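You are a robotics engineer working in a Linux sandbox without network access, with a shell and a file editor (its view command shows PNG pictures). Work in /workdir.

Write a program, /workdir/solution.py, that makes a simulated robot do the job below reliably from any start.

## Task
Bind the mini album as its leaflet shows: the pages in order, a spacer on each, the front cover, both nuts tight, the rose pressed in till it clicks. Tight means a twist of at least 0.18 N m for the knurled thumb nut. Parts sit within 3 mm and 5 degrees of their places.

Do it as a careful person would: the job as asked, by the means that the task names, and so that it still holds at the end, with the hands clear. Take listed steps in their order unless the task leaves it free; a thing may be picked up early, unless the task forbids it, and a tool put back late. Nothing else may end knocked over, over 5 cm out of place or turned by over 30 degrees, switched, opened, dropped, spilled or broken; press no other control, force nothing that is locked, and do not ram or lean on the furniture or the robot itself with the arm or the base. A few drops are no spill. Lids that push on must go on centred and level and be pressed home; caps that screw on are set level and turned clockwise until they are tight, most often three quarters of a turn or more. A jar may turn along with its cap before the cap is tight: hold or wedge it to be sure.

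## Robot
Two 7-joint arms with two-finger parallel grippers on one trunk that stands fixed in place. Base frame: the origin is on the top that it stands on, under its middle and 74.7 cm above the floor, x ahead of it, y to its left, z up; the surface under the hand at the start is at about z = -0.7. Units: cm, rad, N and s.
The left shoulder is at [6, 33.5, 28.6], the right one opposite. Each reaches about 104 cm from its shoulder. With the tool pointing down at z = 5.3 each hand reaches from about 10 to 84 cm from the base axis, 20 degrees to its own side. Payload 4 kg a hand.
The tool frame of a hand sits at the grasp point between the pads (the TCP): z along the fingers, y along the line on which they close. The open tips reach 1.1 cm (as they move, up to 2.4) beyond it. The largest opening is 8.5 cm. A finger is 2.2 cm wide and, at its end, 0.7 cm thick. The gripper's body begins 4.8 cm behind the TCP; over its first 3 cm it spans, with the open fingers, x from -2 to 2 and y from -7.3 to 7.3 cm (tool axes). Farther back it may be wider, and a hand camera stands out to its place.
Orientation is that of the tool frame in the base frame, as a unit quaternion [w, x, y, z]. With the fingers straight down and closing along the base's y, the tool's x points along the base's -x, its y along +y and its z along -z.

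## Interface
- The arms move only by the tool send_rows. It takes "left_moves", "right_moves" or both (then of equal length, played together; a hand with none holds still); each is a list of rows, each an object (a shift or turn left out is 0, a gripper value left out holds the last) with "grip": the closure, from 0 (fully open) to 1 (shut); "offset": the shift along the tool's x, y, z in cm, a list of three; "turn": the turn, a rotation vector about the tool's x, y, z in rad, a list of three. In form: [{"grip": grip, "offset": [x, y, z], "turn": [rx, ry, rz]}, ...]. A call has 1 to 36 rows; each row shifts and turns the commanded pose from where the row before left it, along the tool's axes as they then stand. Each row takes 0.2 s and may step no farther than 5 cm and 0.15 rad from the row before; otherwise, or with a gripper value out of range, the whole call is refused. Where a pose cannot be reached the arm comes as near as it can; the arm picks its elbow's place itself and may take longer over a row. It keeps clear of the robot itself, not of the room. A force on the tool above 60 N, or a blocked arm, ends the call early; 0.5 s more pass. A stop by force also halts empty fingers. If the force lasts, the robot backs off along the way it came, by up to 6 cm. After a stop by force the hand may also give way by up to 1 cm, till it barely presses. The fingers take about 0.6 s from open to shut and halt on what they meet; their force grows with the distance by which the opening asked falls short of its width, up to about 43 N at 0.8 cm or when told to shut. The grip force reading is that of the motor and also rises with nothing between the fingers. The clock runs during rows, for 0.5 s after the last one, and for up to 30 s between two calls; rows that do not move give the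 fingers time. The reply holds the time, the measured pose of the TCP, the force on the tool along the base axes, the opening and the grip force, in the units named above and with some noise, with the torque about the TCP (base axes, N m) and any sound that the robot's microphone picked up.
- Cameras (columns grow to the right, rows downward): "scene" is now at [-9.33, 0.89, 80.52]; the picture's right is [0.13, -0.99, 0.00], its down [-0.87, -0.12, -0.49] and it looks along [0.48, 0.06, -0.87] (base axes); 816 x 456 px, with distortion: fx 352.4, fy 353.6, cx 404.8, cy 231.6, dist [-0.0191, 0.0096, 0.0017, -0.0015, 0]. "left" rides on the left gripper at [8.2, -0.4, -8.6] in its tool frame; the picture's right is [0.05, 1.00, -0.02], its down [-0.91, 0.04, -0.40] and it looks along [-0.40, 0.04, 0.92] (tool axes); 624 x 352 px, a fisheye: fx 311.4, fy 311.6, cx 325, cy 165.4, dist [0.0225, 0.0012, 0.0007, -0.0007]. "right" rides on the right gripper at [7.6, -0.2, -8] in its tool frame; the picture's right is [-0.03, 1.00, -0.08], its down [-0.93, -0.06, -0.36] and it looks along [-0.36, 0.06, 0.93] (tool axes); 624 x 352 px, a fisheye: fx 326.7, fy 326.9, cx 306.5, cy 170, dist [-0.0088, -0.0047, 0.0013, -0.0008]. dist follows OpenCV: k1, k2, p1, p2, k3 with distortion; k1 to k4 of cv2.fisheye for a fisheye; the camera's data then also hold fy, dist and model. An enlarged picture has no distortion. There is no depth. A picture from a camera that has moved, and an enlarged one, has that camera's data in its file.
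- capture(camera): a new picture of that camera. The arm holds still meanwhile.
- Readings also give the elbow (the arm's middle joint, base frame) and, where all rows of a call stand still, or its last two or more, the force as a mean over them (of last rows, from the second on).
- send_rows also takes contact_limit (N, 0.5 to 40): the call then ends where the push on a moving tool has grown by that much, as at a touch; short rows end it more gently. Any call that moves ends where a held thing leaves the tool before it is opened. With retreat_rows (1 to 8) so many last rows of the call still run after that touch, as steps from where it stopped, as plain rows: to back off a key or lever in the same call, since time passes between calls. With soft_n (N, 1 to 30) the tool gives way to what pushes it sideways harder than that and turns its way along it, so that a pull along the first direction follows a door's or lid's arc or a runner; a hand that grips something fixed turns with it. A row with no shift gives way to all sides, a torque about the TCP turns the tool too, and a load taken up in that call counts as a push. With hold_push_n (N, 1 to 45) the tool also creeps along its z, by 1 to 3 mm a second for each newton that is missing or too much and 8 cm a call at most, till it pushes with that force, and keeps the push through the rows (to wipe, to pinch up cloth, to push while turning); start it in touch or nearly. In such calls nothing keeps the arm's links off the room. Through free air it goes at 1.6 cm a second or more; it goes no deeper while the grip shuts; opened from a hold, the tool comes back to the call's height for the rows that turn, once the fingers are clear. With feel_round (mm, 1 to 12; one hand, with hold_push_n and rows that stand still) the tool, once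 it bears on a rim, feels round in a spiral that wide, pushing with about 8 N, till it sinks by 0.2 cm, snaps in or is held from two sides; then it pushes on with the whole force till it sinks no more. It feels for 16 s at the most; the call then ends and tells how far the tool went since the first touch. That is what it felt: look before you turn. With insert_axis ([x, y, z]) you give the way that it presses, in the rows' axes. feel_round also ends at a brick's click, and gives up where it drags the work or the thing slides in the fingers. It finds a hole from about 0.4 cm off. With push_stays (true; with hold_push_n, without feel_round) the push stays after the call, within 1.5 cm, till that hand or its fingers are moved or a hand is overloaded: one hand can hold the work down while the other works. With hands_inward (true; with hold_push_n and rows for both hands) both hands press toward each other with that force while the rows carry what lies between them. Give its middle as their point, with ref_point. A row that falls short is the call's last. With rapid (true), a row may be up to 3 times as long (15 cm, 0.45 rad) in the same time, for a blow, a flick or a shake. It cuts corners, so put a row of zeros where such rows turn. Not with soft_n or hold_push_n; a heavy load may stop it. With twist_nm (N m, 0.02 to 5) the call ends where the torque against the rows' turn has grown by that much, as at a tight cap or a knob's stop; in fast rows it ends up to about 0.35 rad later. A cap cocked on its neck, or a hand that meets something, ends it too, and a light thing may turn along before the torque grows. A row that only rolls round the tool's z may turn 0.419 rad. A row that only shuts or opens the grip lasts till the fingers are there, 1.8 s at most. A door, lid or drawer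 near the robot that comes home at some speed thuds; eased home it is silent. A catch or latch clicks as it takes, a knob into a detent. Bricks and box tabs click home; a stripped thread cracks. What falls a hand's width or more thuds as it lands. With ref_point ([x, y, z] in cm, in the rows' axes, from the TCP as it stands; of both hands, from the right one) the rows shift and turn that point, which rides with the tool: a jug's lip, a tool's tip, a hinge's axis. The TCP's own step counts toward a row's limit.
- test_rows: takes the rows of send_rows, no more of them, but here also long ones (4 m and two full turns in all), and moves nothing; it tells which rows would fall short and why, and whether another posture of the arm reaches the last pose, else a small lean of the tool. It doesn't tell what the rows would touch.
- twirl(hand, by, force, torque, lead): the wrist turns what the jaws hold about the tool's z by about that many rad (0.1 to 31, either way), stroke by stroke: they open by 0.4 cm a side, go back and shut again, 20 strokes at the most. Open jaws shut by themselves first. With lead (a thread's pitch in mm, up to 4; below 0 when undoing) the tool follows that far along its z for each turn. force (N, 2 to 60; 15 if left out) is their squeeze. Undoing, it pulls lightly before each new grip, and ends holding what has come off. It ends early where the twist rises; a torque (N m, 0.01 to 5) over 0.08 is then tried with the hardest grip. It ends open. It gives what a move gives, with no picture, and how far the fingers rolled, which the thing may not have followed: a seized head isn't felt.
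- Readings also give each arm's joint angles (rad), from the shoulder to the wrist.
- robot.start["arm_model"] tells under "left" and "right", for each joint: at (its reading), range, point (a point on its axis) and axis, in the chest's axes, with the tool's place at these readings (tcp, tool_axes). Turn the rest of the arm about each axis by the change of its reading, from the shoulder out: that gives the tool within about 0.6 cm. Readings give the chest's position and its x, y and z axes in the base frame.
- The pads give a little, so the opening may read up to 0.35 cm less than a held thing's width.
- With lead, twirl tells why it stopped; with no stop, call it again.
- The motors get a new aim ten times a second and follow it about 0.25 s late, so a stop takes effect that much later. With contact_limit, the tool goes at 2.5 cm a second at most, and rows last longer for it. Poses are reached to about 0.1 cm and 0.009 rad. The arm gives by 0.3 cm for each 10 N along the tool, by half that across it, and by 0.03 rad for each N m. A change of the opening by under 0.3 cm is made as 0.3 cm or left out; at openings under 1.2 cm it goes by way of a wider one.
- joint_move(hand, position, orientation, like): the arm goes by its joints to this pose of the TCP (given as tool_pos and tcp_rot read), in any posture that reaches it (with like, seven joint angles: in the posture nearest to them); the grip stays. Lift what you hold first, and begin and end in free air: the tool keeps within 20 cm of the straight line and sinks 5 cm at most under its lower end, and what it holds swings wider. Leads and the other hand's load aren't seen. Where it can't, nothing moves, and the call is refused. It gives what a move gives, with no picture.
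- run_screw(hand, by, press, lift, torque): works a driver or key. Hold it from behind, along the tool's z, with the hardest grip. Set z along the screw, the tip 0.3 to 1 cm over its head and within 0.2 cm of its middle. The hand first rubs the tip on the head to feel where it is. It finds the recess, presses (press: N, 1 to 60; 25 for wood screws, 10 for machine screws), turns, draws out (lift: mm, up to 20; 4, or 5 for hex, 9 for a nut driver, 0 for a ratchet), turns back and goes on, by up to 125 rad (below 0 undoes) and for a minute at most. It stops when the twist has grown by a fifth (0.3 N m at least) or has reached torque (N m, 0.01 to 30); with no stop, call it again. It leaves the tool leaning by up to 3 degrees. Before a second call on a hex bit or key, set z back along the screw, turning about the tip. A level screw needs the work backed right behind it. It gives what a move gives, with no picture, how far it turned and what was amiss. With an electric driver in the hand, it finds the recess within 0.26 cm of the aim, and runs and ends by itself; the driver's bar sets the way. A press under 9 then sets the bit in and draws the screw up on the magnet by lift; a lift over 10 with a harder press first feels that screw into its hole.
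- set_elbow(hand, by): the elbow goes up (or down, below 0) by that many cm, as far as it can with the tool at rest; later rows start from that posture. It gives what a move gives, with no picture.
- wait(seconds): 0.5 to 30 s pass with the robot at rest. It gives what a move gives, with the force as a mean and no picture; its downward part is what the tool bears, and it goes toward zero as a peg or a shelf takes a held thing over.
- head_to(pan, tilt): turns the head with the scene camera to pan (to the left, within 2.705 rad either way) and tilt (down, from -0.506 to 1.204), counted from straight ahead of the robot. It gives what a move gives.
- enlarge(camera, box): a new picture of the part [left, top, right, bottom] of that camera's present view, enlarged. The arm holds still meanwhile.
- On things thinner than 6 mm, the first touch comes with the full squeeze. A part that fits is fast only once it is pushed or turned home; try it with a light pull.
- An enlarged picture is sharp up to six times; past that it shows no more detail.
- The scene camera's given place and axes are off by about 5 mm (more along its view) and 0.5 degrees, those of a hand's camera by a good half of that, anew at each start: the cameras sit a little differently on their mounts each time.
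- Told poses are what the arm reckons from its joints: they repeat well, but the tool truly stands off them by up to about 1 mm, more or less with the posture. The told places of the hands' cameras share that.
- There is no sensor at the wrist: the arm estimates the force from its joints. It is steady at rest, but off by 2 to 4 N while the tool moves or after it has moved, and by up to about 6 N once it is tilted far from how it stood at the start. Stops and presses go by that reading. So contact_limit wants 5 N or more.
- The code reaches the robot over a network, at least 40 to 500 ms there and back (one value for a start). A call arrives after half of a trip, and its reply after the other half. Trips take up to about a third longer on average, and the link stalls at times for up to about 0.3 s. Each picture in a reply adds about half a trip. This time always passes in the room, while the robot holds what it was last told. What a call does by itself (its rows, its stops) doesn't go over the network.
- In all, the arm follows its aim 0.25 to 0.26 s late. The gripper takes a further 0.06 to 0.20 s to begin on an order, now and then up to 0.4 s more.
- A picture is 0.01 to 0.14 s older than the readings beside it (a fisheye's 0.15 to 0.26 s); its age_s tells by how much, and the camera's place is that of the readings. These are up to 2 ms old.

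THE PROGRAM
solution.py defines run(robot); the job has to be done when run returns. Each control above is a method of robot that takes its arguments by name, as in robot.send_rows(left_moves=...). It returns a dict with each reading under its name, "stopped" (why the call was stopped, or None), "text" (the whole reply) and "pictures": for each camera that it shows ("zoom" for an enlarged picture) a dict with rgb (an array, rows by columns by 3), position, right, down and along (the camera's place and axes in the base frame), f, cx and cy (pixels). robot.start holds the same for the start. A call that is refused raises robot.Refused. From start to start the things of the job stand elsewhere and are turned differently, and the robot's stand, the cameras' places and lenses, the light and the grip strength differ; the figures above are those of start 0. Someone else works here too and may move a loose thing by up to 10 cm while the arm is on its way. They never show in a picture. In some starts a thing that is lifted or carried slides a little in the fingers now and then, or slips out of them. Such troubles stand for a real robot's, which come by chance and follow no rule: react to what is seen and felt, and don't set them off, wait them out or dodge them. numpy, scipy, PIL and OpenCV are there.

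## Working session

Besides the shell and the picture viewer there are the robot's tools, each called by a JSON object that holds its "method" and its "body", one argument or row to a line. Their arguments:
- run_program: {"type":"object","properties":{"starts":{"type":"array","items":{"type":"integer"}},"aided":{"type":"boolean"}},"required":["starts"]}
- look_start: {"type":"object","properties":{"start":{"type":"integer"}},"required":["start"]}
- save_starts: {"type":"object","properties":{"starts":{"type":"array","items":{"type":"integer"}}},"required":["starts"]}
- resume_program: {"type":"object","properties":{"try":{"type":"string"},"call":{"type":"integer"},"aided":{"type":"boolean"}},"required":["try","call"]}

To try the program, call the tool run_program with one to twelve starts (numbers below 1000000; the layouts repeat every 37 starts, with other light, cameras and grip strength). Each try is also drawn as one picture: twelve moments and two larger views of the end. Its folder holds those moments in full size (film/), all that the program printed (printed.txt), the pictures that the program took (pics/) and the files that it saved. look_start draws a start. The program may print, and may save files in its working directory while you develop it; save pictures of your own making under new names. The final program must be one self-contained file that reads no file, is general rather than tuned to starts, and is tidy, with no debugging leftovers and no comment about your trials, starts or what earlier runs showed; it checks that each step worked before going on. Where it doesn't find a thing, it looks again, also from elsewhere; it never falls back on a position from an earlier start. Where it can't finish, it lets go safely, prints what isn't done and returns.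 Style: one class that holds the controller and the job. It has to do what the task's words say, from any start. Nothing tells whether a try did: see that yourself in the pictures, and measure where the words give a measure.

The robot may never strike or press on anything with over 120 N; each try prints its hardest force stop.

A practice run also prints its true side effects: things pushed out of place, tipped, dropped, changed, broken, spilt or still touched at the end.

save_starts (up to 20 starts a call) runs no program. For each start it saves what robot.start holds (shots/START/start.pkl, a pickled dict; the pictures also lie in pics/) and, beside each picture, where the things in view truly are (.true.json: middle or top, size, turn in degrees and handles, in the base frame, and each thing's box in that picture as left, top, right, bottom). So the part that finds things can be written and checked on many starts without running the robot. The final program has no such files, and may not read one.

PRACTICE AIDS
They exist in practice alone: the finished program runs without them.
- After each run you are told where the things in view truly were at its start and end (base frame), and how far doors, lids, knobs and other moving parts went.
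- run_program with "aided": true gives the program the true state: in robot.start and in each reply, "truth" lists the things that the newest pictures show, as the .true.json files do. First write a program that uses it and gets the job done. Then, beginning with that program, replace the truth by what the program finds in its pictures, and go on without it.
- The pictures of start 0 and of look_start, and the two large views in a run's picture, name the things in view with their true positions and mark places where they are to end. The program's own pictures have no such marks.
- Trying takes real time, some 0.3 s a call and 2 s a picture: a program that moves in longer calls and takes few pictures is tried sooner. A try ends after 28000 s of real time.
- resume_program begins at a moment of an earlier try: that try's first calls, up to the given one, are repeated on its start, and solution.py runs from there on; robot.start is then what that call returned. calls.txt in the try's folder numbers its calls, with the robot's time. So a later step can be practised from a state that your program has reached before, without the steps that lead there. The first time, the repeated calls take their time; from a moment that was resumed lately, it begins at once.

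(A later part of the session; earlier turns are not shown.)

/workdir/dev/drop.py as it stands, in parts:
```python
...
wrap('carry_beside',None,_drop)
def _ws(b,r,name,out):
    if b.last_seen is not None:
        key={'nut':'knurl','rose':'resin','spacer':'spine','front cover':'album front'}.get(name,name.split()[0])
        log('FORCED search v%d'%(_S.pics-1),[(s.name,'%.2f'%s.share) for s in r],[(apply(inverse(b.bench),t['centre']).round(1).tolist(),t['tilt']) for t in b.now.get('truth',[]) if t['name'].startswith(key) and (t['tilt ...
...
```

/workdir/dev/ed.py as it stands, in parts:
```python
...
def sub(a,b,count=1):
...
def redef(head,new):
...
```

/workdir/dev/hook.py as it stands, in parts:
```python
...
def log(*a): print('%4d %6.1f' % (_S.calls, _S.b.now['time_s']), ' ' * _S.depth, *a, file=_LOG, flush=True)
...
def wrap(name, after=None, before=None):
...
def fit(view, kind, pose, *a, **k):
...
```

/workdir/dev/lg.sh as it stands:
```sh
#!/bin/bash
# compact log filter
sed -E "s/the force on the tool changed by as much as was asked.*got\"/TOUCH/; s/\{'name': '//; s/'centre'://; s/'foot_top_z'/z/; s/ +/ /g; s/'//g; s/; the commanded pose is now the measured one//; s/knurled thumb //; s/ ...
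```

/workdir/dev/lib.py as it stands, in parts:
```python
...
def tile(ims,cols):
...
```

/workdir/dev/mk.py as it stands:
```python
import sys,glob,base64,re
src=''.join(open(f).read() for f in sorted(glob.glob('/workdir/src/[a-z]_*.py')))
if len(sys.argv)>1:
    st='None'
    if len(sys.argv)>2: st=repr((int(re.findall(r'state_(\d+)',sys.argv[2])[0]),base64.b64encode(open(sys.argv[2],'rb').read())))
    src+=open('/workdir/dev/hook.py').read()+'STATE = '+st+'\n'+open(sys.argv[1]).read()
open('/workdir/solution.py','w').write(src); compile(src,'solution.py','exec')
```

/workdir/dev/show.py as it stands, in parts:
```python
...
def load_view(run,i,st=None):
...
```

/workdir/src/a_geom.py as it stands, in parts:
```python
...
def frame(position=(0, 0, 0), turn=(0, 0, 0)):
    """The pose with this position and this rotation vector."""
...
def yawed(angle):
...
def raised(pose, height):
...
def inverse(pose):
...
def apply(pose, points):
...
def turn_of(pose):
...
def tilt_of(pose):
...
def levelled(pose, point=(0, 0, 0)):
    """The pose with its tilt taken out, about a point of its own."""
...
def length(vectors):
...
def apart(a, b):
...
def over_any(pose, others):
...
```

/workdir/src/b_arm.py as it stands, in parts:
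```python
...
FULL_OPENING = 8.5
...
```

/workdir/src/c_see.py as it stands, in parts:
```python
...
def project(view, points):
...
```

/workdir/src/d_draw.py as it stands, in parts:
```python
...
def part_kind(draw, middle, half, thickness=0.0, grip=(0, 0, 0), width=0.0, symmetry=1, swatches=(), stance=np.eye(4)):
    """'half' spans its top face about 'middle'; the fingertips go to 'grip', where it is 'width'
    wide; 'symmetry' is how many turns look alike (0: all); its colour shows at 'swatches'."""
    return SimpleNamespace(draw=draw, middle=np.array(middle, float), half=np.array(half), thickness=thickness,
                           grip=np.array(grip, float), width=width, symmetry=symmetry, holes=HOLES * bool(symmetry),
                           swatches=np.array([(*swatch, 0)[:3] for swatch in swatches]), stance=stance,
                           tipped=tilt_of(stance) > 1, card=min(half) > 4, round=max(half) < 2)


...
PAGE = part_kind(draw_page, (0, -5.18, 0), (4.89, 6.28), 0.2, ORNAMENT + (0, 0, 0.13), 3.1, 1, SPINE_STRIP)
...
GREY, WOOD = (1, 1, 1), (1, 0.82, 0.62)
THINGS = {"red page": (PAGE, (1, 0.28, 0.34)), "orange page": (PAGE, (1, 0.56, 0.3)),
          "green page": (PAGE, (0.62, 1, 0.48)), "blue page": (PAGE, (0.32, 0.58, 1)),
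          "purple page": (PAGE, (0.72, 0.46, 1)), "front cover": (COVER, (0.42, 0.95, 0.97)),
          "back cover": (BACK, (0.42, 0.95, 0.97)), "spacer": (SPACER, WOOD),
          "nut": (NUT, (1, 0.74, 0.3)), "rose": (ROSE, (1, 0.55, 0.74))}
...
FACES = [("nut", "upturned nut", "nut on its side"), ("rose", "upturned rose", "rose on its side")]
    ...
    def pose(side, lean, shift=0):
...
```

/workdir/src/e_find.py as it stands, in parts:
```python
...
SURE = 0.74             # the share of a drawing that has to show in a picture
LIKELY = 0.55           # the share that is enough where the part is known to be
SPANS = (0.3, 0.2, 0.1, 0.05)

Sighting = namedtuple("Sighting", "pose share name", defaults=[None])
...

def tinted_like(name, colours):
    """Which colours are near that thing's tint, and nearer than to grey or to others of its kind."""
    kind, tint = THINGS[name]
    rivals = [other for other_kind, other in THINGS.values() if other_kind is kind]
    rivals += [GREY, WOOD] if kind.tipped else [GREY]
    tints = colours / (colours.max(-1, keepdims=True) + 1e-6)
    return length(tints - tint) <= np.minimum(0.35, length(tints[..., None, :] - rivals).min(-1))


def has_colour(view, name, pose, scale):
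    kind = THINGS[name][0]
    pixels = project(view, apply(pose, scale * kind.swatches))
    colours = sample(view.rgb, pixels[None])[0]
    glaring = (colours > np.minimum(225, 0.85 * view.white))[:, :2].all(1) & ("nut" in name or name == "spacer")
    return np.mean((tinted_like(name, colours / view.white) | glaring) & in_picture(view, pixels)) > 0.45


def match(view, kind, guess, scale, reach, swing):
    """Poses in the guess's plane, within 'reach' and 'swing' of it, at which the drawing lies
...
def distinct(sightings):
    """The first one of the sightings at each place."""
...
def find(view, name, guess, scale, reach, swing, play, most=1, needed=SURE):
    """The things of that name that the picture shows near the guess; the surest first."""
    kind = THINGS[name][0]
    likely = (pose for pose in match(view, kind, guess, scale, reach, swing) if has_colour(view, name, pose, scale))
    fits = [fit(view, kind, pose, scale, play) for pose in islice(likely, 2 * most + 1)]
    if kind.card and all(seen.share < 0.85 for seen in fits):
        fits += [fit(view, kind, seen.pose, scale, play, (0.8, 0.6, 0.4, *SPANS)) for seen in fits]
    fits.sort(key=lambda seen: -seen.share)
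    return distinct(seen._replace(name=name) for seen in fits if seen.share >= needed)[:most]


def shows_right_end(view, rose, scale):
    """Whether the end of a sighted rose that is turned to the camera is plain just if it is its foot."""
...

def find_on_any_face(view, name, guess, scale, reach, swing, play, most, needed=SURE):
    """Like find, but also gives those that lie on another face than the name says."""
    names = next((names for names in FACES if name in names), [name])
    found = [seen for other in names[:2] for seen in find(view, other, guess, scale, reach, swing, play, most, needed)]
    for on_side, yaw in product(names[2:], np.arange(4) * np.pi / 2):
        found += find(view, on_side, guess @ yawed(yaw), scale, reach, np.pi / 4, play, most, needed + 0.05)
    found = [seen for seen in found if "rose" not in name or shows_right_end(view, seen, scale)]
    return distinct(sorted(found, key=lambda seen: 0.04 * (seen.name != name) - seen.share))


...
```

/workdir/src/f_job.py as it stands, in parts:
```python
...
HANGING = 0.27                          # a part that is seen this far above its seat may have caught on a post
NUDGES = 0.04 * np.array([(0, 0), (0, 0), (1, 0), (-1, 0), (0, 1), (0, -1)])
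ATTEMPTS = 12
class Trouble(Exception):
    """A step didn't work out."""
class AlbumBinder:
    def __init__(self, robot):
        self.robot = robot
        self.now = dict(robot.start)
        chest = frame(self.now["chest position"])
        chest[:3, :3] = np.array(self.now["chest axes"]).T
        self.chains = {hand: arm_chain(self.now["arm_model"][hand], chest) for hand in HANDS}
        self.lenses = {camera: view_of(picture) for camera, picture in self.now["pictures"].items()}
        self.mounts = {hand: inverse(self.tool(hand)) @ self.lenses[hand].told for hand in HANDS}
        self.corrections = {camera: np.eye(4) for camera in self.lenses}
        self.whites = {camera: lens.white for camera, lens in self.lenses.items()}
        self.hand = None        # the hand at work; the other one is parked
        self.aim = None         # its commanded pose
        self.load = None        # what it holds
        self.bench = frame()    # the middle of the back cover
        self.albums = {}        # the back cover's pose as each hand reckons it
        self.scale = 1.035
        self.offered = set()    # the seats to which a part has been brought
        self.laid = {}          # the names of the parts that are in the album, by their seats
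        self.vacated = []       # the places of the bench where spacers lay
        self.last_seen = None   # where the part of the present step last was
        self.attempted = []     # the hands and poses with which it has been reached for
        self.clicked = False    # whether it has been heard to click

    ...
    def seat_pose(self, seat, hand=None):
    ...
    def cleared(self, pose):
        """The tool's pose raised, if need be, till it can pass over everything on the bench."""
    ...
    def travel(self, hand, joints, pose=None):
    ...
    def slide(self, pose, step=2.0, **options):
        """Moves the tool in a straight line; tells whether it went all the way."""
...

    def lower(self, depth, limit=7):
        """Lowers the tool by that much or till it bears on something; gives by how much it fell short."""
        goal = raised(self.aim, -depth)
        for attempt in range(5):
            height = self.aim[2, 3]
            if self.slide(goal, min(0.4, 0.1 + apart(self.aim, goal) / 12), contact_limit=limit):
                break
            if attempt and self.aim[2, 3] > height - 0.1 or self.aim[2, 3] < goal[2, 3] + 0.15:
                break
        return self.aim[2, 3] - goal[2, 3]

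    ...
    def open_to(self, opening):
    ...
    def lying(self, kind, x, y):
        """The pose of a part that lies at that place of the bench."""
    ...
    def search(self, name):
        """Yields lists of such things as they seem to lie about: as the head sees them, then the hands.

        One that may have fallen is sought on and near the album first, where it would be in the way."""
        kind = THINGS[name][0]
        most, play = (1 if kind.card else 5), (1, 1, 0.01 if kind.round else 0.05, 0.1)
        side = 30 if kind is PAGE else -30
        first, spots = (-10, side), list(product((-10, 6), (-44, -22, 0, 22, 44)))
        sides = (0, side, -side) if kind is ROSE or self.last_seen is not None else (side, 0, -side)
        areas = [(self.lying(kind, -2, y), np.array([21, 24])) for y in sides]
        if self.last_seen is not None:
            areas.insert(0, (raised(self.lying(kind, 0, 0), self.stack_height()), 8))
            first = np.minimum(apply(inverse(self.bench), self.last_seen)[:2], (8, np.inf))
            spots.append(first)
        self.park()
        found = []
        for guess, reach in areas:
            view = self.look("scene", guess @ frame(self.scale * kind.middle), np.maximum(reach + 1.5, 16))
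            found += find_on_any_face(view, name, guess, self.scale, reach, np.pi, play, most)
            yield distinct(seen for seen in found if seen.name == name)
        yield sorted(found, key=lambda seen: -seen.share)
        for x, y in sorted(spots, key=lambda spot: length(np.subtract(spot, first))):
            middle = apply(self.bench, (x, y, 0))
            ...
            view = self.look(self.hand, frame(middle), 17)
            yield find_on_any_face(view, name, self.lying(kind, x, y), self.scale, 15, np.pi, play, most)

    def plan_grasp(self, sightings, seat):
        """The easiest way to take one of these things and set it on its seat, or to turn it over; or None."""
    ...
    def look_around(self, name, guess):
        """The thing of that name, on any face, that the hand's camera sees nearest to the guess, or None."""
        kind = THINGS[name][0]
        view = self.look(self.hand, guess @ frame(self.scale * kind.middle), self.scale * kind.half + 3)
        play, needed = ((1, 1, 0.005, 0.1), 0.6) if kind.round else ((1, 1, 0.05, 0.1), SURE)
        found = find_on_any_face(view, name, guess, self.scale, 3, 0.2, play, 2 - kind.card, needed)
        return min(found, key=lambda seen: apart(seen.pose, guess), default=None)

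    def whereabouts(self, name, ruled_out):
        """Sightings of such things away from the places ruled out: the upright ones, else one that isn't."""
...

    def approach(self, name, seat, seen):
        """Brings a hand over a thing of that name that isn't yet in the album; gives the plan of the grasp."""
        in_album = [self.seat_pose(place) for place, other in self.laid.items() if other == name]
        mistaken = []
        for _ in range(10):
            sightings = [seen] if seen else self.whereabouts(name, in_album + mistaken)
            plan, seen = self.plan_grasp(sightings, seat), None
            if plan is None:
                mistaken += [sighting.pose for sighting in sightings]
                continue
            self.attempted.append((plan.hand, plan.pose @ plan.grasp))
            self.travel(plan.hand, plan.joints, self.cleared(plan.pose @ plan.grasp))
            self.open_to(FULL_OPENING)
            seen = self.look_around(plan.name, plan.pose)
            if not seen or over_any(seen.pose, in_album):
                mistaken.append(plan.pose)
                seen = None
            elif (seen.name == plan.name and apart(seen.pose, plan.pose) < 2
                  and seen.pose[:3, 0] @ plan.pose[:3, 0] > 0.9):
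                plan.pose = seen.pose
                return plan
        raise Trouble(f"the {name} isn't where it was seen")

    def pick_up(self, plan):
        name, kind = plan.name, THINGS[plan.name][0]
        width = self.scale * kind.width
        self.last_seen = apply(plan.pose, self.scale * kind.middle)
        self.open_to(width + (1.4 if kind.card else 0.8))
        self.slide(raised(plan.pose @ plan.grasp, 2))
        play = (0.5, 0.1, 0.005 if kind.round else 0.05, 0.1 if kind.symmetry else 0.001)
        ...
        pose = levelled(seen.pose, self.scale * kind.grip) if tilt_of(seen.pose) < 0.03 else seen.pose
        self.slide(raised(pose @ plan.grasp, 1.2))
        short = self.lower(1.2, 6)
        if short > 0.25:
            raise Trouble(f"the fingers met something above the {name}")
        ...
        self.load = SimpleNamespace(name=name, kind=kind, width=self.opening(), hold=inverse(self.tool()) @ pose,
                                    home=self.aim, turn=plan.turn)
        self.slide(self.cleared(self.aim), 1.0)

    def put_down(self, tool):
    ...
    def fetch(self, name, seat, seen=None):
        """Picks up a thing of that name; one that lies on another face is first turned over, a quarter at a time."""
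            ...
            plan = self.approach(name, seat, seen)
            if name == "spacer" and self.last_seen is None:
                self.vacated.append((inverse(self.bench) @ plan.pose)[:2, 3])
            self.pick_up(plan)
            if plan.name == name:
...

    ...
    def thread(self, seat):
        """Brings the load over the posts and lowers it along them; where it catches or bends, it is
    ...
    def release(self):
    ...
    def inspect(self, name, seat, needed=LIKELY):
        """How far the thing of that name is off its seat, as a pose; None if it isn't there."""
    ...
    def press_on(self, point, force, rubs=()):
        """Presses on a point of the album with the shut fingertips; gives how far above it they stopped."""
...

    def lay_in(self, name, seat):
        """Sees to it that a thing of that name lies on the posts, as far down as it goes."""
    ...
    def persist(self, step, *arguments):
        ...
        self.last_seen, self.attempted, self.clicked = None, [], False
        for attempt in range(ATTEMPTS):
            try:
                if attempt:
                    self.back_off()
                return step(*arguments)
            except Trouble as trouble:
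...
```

```bash
cd /workdir && cat > /tmp/e.py <<'E'
exec(open('/workdir/dev/ed.py').read())
sub('''SPANS = (0.3, 0.2, 0.1, 0.05)
''','''PLAIN = 0.9             # the share from which on no better fit is sought
SPANS = (0.3, 0.2, 0.1, 0.05)
WIDE_SPANS = (0.8, 0.6, 0.4, *SPANS)
''')
sub("play, (0.8, 0.6, 0.4, *SPANS)) for seen in fits]","play, WIDE_SPANS) for seen in fits]")
redef('def tinted_like(','''
def tinted_like(name, colours, off_wood=False):
    """Which colours are near that thing's tint, and nearer than to grey, to others of its kind or, if asked, to wood."""
    kind, tint = THINGS[name]
    rivals = [other for other_kind, other in THINGS.values() if other_kind is kind] + [GREY] + [WOOD] * off_wood
    tints = colours / (colours.max(-1, keepdims=True) + 1e-6)
    return length(tints - tint) <= np.minimum(0.35, length(tints[..., None, :] - rivals).min(-1))
''')
sub('''"""Which colours are near that thing's tint, and nearer than to grey, to others of its kind or, if asked, to wood."""''','''"""Which colours are near that thing's tint: nearer than to grey, to others of its kind or, if asked, to wood."""''')
sub("tinted_like(name, colours / view.white) | glaring","tinted_like(name, colours / view.white, kind.tipped) | glaring")
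sub("tipped=tilt_of(stance) > 1,","tipped=bool(tilt_of(stance) > 1),")
redef('def find_on_any_face(','''
def find_on_any_face(view, name, guess, scale, reach, most, needed):
    """Finds round parts, also those that lie on another face than the name says."""
    names, play = next(names for names in FACES if name in names), (1, 1, 0.01, 0.1)
    found = [seen for other in names[:2] for seen in find(view, other, guess, scale, reach, 0, play, most, needed)]
    for yaw in np.arange(4) * np.pi / 2:
        found += find(view, names[2], guess @ yawed(yaw), scale, reach, np.pi / 4, play, most, needed + 0.05)
    return [seen for seen in found if "rose" not in name or shows_right_end(view, seen, scale)]


def outlined_poses(view, name, scale):
    """The poses in which that card would fill one of the two largest patches of its colour."""
    kind = THINGS[name][0]
    corners = scale * (kind.middle + [(*(kind.half * signs), 0) for signs in ((1, 1), (1, -1), (-1, -1), (-1, 1))])
    coloured = tinted_like(name, cv2.GaussianBlur(view.rgb, (0, 0), 1) / view.white, True).astype(np.uint8)
    patches = cv2.findContours(cv2.medianBlur(coloured, 3), cv2.RETR_EXTERNAL, cv2.CHAIN_APPROX_SIMPLE)[0]
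    for hull in sorted(map(cv2.convexHull, patches), key=cv2.contourArea)[-2:]:
        points = cv2.approxPolyDP(hull, 2, True)[:, 0]
        if len(points) >= 4:
            rays = (max(map(np.array, combinations(points, 4)), key=cv2.contourArea) - view.centre) / view.focal
            for shift in range(4):
                _, turns, places, _ = cv2.solvePnPGeneric(corners, np.roll(rays, shift, 0), np.eye(3), None,
                                                          flags=cv2.SOLVEPNP_IPPE)
                yield from (view.pose @ frame(place.ravel(), turn.ravel()) for turn, place in zip(turns, places))


def tilted_poses(view, kind, pose, scale):
    """The likeliest poses in planes that are tilted, or lie nearer or farther, against that of a pose."""
    sight = view.pose[:3, 3] - pose[:3, 3]
    for rise, roll, pitch in product((-1.2, 0, 1.2), (-0.4, 0, 0.4), (-0.3, 0, 0.3)):
        plane = frame(rise * sight / sight[2]) @ levelled(pose) @ frame(turn=(roll, pitch, 0))
        yield from islice(match(view, kind, plane, scale, 1.5, 0.3), 1)


def find_askew(view, name, guess, scale, reach, most):
    """Finds cards and spacers, also those that lie tilted or raised on other things."""
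    kind = THINGS[name][0]
    level = find(view, name, guess, scale, reach, np.pi, (1, 1, 0.05, 0.1), most, 0.3)
    starts = [seen.pose for seen in level if seen.share < PLAIN]
    if kind.card and len(starts) == len(level):
        starts += outlined_poses(view, name, scale)
    elif starts and len(starts) == len(level):
        starts += tilted_poses(view, kind, starts[0], scale)

    def credible(pose):
        return (tilt_of(pose) < (1.25 if kind.card else 0.7) and -4 < (pose - guess)[2, 3] < 11
                and has_colour(view, name, pose, scale))

    askew = [fit(view, kind, pose, scale, (4, 4, 0.5, 0.3), WIDE_SPANS[1:]) for pose in starts if credible(pose)]
    return ([seen for seen in level if seen.share >= SURE]
            + [seen._replace(name=name) for seen in askew if seen.share >= SURE + 0.05 and credible(seen.pose)])


def find_anyhow(view, name, guess, scale, reach, most, expected=False):
    """The things of that name within reach of the guess, however they lie; the surest first."""
    if THINGS[name][0].round:
        found = find_on_any_face(view, name, guess, scale, reach, most, LIKELY + 0.05 if expected else SURE)
    else:
        found = find_askew(view, name, guess, scale, reach, most)
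    return distinct(sorted(found, key=lambda seen: 0.04 * (seen.name != name) - seen.share))
''')
sub('''        most, play = (1 if kind.card else 5), (1, 1, 0.01 if kind.round else 0.05, 0.1)
        side = 30 if kind is PAGE else -30
''','''        most, side = (1 if kind.card else 5), (30 if kind is PAGE else -30)
''')
sub("found += find_on_any_face(view, name, guess, self.scale, reach, np.pi, play, most)","found += find_anyhow(view, name, guess, self.scale, reach, most)")
sub("yield find_on_any_face(view, name, self.lying(kind, x, y), self.scale, 15, np.pi, play, most)","yield find_anyhow(view, name, self.lying(kind, x, y), self.scale, 15, most)")
sub('''        play, needed = ((1, 1, 0.005, 0.1), 0.6) if kind.round else ((1, 1, 0.05, 0.1), SURE)
        found = find_on_any_face(view, name, guess, self.scale, 3, 0.2, play, 2 - kind.card, needed)
''','''        found = find_anyhow(view, name, guess, self.scale, 3, 2 - kind.card, expected=True)
''')
sub('''"""The thing of that name, on any face, that the hand's camera sees nearest to the guess, or None."""''','''"""The thing of that name, however it lies, that the hand's camera sees nearest to the guess, or None."""''')
redef('def lower(self','''
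    def lower(self, depth, limit=7, up=(0, 0, 1)):
        """Lowers the tool by that much or till it bears on something; gives by how much it fell short."""
        goal, short = frame(-depth * np.array(up)) @ self.aim, depth
        for attempt in range(5):
            self.slide(goal, min(0.4, 0.1 + apart(self.aim, goal) / 12), contact_limit=limit)
            before, short = short, (self.aim - goal)[:3, 3] @ up
            if short < 0.15 or attempt and short > before - 0.1:
                break
        return short
''')
sub("self.slide(raised(plan.pose @ plan.grasp, 2))","self.slide(plan.pose @ raised(plan.grasp, 2))")
sub('''        self.slide(raised(pose @ plan.grasp, 1.2))
        short = self.lower(1.2, 6)
''','''        self.slide(pose @ raised(plan.grasp, 1.2))
        short = self.lower(1.2, 6, pose[:3, 2])
''')
sub('''                                    home=self.aim, turn=plan.turn)
        self.slide(self.cleared(self.aim), 1.0)
''','''                                    home=self.aim, turn=plan.turn)
        self.slide(raised(self.cleared(self.aim), max(kind.half) * np.sin(tilt_of(pose))), 1.0)
''')
redef('def approach(self','''
    def approach(self, name, seat, seen):
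        """Brings a hand over a thing of that name that isn't yet in the album; gives the plan of the grasp."""
        in_album = [self.seat_pose(place) for place, other in self.laid.items() if other == name]
        mistaken, about = [], []
        for _ in range(10):
            if not seen:
                about = self.whereabouts(name, in_album + mistaken + self.spares)
            sightings = [seen] if seen else about
            plan, seen = self.plan_grasp(sightings, seat), None
            if plan is None:
                mistaken += [sighting.pose for sighting in sightings]
                continue
            self.attempted.append((plan.hand, plan.pose @ plan.grasp))
            self.travel(plan.hand, plan.joints, self.cleared(raised(plan.pose @ plan.grasp, 5)))
            self.open_to(FULL_OPENING)
            seen = self.look_around(plan.name, plan.pose)
            if not seen or over_any(seen.pose, in_album):
                mistaken.append(plan.pose)
                seen = None
            elif (seen.name == plan.name and apart(seen.pose, plan.pose) < 2
                  and length(turn_of(inverse(plan.pose) @ seen.pose)) < 0.2):
                plan.spares = sorted((other.pose for other in about), key=lambda pose: apart(pose, seen.pose))[1:]
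                plan.pose = seen.pose
                return plan
        raise Trouble(f"the {name} isn't where it was seen")
''')
sub('''            if name == "spacer" and self.last_seen is None:
                self.vacated.append((inverse(self.bench) @ plan.pose)[:2, 3])
''','''            if self.last_seen is None:
                self.spares = plan.spares
                self.vacated += [(inverse(self.bench) @ plan.pose)[:2, 3]] * (name == "spacer")
''')
sub('''        self.attempted = []     # the hands''','''        self.spares = []        # the poses of others like it, which are left alone while there is hope for that one
        self.attempted = []     # the hands''')
sub('''        for attempt in range(ATTEMPTS):
            try:
''','''        for attempt in range(ATTEMPTS):
            if attempt in (0, ATTEMPTS // 2):
                self.spares = []
            try:
''')
redef('def lay_in(self','''
    def goes_down(self, seat, off):
        """Whether a part that is seen that far off its seat is down on it, if need be after a light press."""
        return off[2, 3] <= HANGING or self.press_on(seat, 6, 2.5 * NUDGES[2:]) <= 0.2

    def lay_in(self, name, seat):
        """Sees to it that a thing of that name lies on the posts, as far down as it goes."""
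        off = self.inspect(name, seat) if tuple(seat) in self.offered else None
        if off is None or not self.goes_down(seat, off):
            self.laid.pop(tuple(seat), None)
            self.fetch(name, seat, None if off is None else Sighting(self.seat_pose(seat) @ off, 1, name))
            self.thread(seat)
            self.release()
            off = self.inspect(name, seat)
            if off is None:
                raise Trouble(f"the {name} isn't on the posts")
            if not self.goes_down(seat, off):
                raise Trouble(f"the {name} doesn't go all the way down")
        self.laid[tuple(seat)] = name
''')
E
python3 /tmp/e.py && cat > dev/t10x.py <<'E'
def m4(view,name,guess,scale,reach): return find_anyhow(view,name,guess,scale,reach,1 if THINGS[name][0].card else 2 if reach<5 else 5)
E
(python3 dev/t10.py m4 "range(9,70)" > /tmp/a.txt & python3 dev/t10.py m4 "range(70,124)" > /tmp/b.txt; wait); cat /tmp/a.txt /tmp/b.txt | sed 's/_start/:/; s/BAD//g'
```

```text
9 /021:3 42 s green page 32 |  - 2s
11 /021:3 49 r green page 32 |  - 1s
12 /021:3 50 l green page 32 |  - 1s
17 022:41 206 l front cover 12 |  - 2s
25 022:47 152 r front cover 15 |  - 1s
26 022:47 156 l front cover 15 |  - 2s
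27 022:47 158 l front cover 15 |  - 1s
30 022:51 55 l spacer 11 |  - 0s
31 022:51 57 l spacer 11 |  - 2s
38 024:39 33 s spacer 20 |  0.99 d2.8 t14 1s
39 024:39 34 s spacer 20 |  1.00 d3.4 t13 1s
40 024:39 35 l spacer 20 |  0.85 d0.4 t5 2s
41 024:39 39 r spacer 20 |  0.78 d0.2 t3 2s
42 024:39 56 l spacer 20 |  - 2s
46 024:39 115 s spacer 24 |  0.99 d2.9 t17 1s
48 024:39 135 l spacer 26 |  - 0s
49 024:39 137 l spacer 26 |  - 0s
62 024:44 61 r spacer 15 |  - 0s
63 024:44 63 r spacer 15 |  - 0s
64 024:44 70 r spacer 15 |  - 2s
65 024:44 71 r spacer 18 |  - 0s
66 024:44 73 r spacer 18 |  - 0s
69 024:44 77 s spacer 17 |  0.93 d5.8 t2 1s
m4 23 [9, 11, 12, 17, 25, 26, 27, 30, 31, 38, 39, 40, 41, 42, 46, 48, 49, 62, 63, 64, 65, 66, 69]
71 024:44 94 l spacer 18 |  - 0s
74 024:44 99 s spacer 18 |  0.92 d6.4 t2 1s
75 024:44 100 s spacer 18 |  0.94 d6.3 t3 1s
76 024:44 111 r spacer 15 |  - 0s
77 024:44 113 r spacer 16 |  - 0s
78 024:44 115 r spacer 15 |  - 0s
79 024:44 116 r spacer 15 |  - 2s
80 024:44 118 s spacer 4 |  - 2s
82 024:44 121 s spacer 12 |  1.00 d7.8 t12 3s
84 024:44 122 s spacer 12 |  0.74 d6.4 t8 3s
90 024:44 163 l purple page 34 |  - 1s
94 024:47 42 s orange page 59 |  - 1s
95 024:47 43 s orange page 59 |  - 1s
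96 024:47 46 l orange page 59 |  - 1s
98 024:47 56 l orange page 59 |  - 1s
99 024:51 46 s orange page 1 |  0.74 d8.4 t9 1s
100 024:51 49 s orange page 1 |  0.83 d8.4 t9 1s
107 024:60 56 s spacer 23 |  0.94 d4.4 t9 1s
108 024:60 57 s spacer 23 |  0.93 d4.0 t3 1s
110 024:60 71 l spacer 23 |  0.91 d0.1 t6 0s
117 024:60 97 s spacer 24 |  0.94 d2.5 t5 1s
118 024:60 98 s spacer 24 |  0.94 d2.3 t3 1s
122 024:60 103 r spacer 20 |  0.94 d0.1 t14 0s
m4 23 [71, 74, 75, 76, 77, 78, 79, 80, 82, 84, 90, 94, 95, 96, 98, 99, 100, 107, 108, 110, 117, 118, 122]
```

```bash
cd /workdir && grep -n "PLAIN" src/*.py && cat > /tmp/v.py <<'E'
exec(open('/workdir/dev/show.py').read().split("if __name__")[0])
cases=pickle.load(open('/workdir/dev/askew.pkl','rb')); ims=[]
for k in (9,11,12,90,94,96,99,32):
    run,i,name,c,tilt,l=cases[k]; v,e=load_view(run,i)
    m=cv2.medianBlur(tinted_like(name, cv2.GaussianBlur(v.rgb, (0, 0), 1) / v.white, True).astype(np.uint8),3)
    im=v.rgb.astype(np.uint8).copy(); cv2.drawContours(im,cv2.findContours(m,cv2.RETR_EXTERNAL,cv2.CHAIN_APPROX_SIMPLE)[0],-1,(255,0,255),1)
    p=project(v,c).astype(int); r=int(12*v.focal[0]/length(v.pose[:3,3]-c))
    im=cv2.copyMakeBorder(im,r,r,r,r,0)[p[1]:p[1]+2*r,p[0]:p[0]+2*r]; ims.append(cv2.resize(im,(300,300),interpolation=cv2.INTER_AREA))
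tile(ims,4)
E
python3 /tmp/v.py
```

```text
src/e_find.py:5:PLAIN = 0.9             # the share from which on no better fit is sought
src/e_find.py:162:    starts = [seen.pose for seen in level if seen.share < PLAIN]
```

View /workdir/dev/a.png

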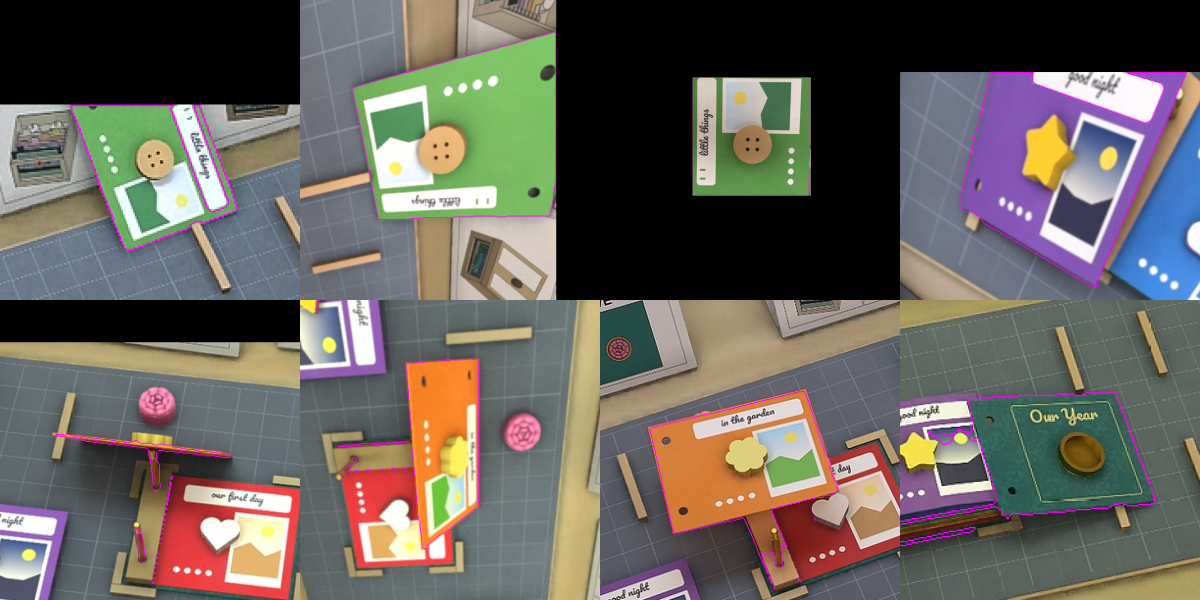

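```bash
cd /workdir && cat > /tmp/e.py <<'E'
exec(open('/workdir/dev/ed.py').read())
sub("PLAIN = 0.9             #","PLAIN = 0.96            #")
sub("cv2.medianBlur(coloured, 3)","cv2.medianBlur(coloured, 5)")
sub("starts = [seen.pose for seen in level if seen.share < PLAIN]","starts = [seen.pose for seen in level if seen.share < PLAIN or tilt_of(seen.pose) > 0.06]")
sub('''    return ([seen for seen in level if seen.share >= SURE]
            + [seen._replace(name=name) for seen in askew if seen.share >= SURE + 0.05 and credible(seen.pose)])''',
'''    return ([seen._replace(name=name) for seen in askew if seen.share >= SURE + 0.05 and credible(seen.pose)]
            + [seen for seen in level if seen.share >= SURE])''')
E
python3 /tmp/e.py; 
(python3 dev/t10.py m4 "[10,16,19,28,29,38,39,40,41,42,43,44,45,46,47,50,51,52,53,54,57,58,59,60,61,69]" > /tmp/a.txt & python3 dev/t10.py m4 "[80,81,83,85,86,87,88,89,96,97,99,100,101,102,103,107,108,109,110,111,113,115,117,118,119,120,121,122,123]" > /tmp/b.txt; wait); cat /tmp/a.txt /tmp/b.txt | sed 's/_start/:/; s/BAD//g'
```

```text
40 024:39 35 l spacer 20 |  0.85 d0.4 t5 2s
41 024:39 39 r spacer 20 |  0.78 d0.2 t3 2s
42 024:39 56 l spacer 20 |  - 2s
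69 024:44 77 s spacer 17 |  0.94 d5.8 t1 2s
m4 4 [40, 41, 42, 69]
80 024:44 118 s spacer 4 |  - 2s
99 024:51 46 s orange page 1 |  0.74 d8.4 t9 1s
100 024:51 49 s orange page 1 |  0.83 d8.6 t9 1s
m4 3 [80, 99, 100]
```

```bash
cd /workdir && python3 - <<'E'
s=open('dev/hook.py').read()
if "wrap('pick_up'" not in s:
    s+='''
wrap('pick_up'); wrap('fetch'); wrap('lay_in'); wrap('tighten'); wrap('press_rose')
def _ws(b,r,name,out):
    if b.last_seen is not None:
        key={'nut':'knurl','rose':'resin','spacer':'spine','front cover':'album front'}.get(name,name.split()[0])
        log('FORCED search v%d'%(_S.pics-1),[(s.name,'%.2f'%s.share) for s in r],[(apply(inverse(b.bench),t['centre']).round(1).tolist(),t['tilt']) for t in b.now.get('truth',[]) if t['name'].startswith(key) and (t['tilt']>2 or length((t['centre']-b.last_seen)[:2])<6)])
wrap('whereabouts',_ws)
'''
    open('dev/hook.py','w').write(s)
    d=open('dev/drop.py').read(); d=d[:d.index('def _ws(')]; open('dev/drop.py','w').write(d)
E
python3 dev/mk.py dev/full.py && awk 'length>120' src/*.py; cat dev/odd.py
```

```text
"prints the unusual lines of logs"
import sys,re,glob,subprocess,ast
import numpy as np
for pat in sys.argv[1:]:
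  for run in sorted(glob.glob('/workdir/runs/'+pat)):
    out=['--- '+run.split('/')[-1]]; step=''; shown=''; held=False; t0=0
    for l in open(run+'/log.txt'):
        l=l.rstrip(); odd=False
        if 'checkpoint' in l:
            t=float(l.split()[1])
            if step and t-t0>(125 if 'tightening' in step else 75): out.append('  (%s took %.0f s)'%(step,t-t0))
            t0=t; step=re.sub(r' \d\d:.*','',l.split('checkpoint')[1]).replace('laying in the ',''); held=False
            if 'end' in step: out.append(l)
            continue
        if re.search('TROUBLE|GIVING|AIM OFF|None|NONE|heard|left the tool|push|is_tight True|FORCED|MOVED|catch|leant|struck',l): odd=True
        m=re.search(r'look_at v\d+ ([a-z ]+) (\[.*?\]) \[(.*?)\] \[(.*?)\]',l)
        if m:
            sh=max(ast.literal_eval(m[2]) or [0]); d=np.array(m[3].split(),float); r=np.array(m[4].split(),float)
            if sh<{'rose':0.55,'front cover':0.75,'nut':0.78}.get(m[1],0.87): odd=True
            if held and m[1]!='front cover' and (np.abs(d).max()>(0.3 if 'page' in m[1] else 0.15) or np.abs(r).max()>0.03) or np.abs(r[:2]).max()>0.05: odd=True
        if re.search(r'  shut',l): held=True
        m=re.search(r'lower ([\d.]+) short ([-\d.]+)',l)
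        if m and float(m[2])>(0.4 if re.search('nut|rose',step) else 0.1): odd=True
        m=re.search(r'POSTS ([\d.]+)',l)
        if m and float(m[1])<0.7: odd=True
        m=re.search(r'cost ([\d.]+)',l)
        if m and float(m[1])>14: odd=True
        if 'stopped' in l and 'as much as was asked' not in l: odd=True
        if odd:
            if shown!=step: out.append(' #'+step); shown=step
            out.append(l)
    print(subprocess.run(['/workdir/dev/lg.sh','165'],input='\n'.join(out),text=True,capture_output=True).stdout,end='')
```

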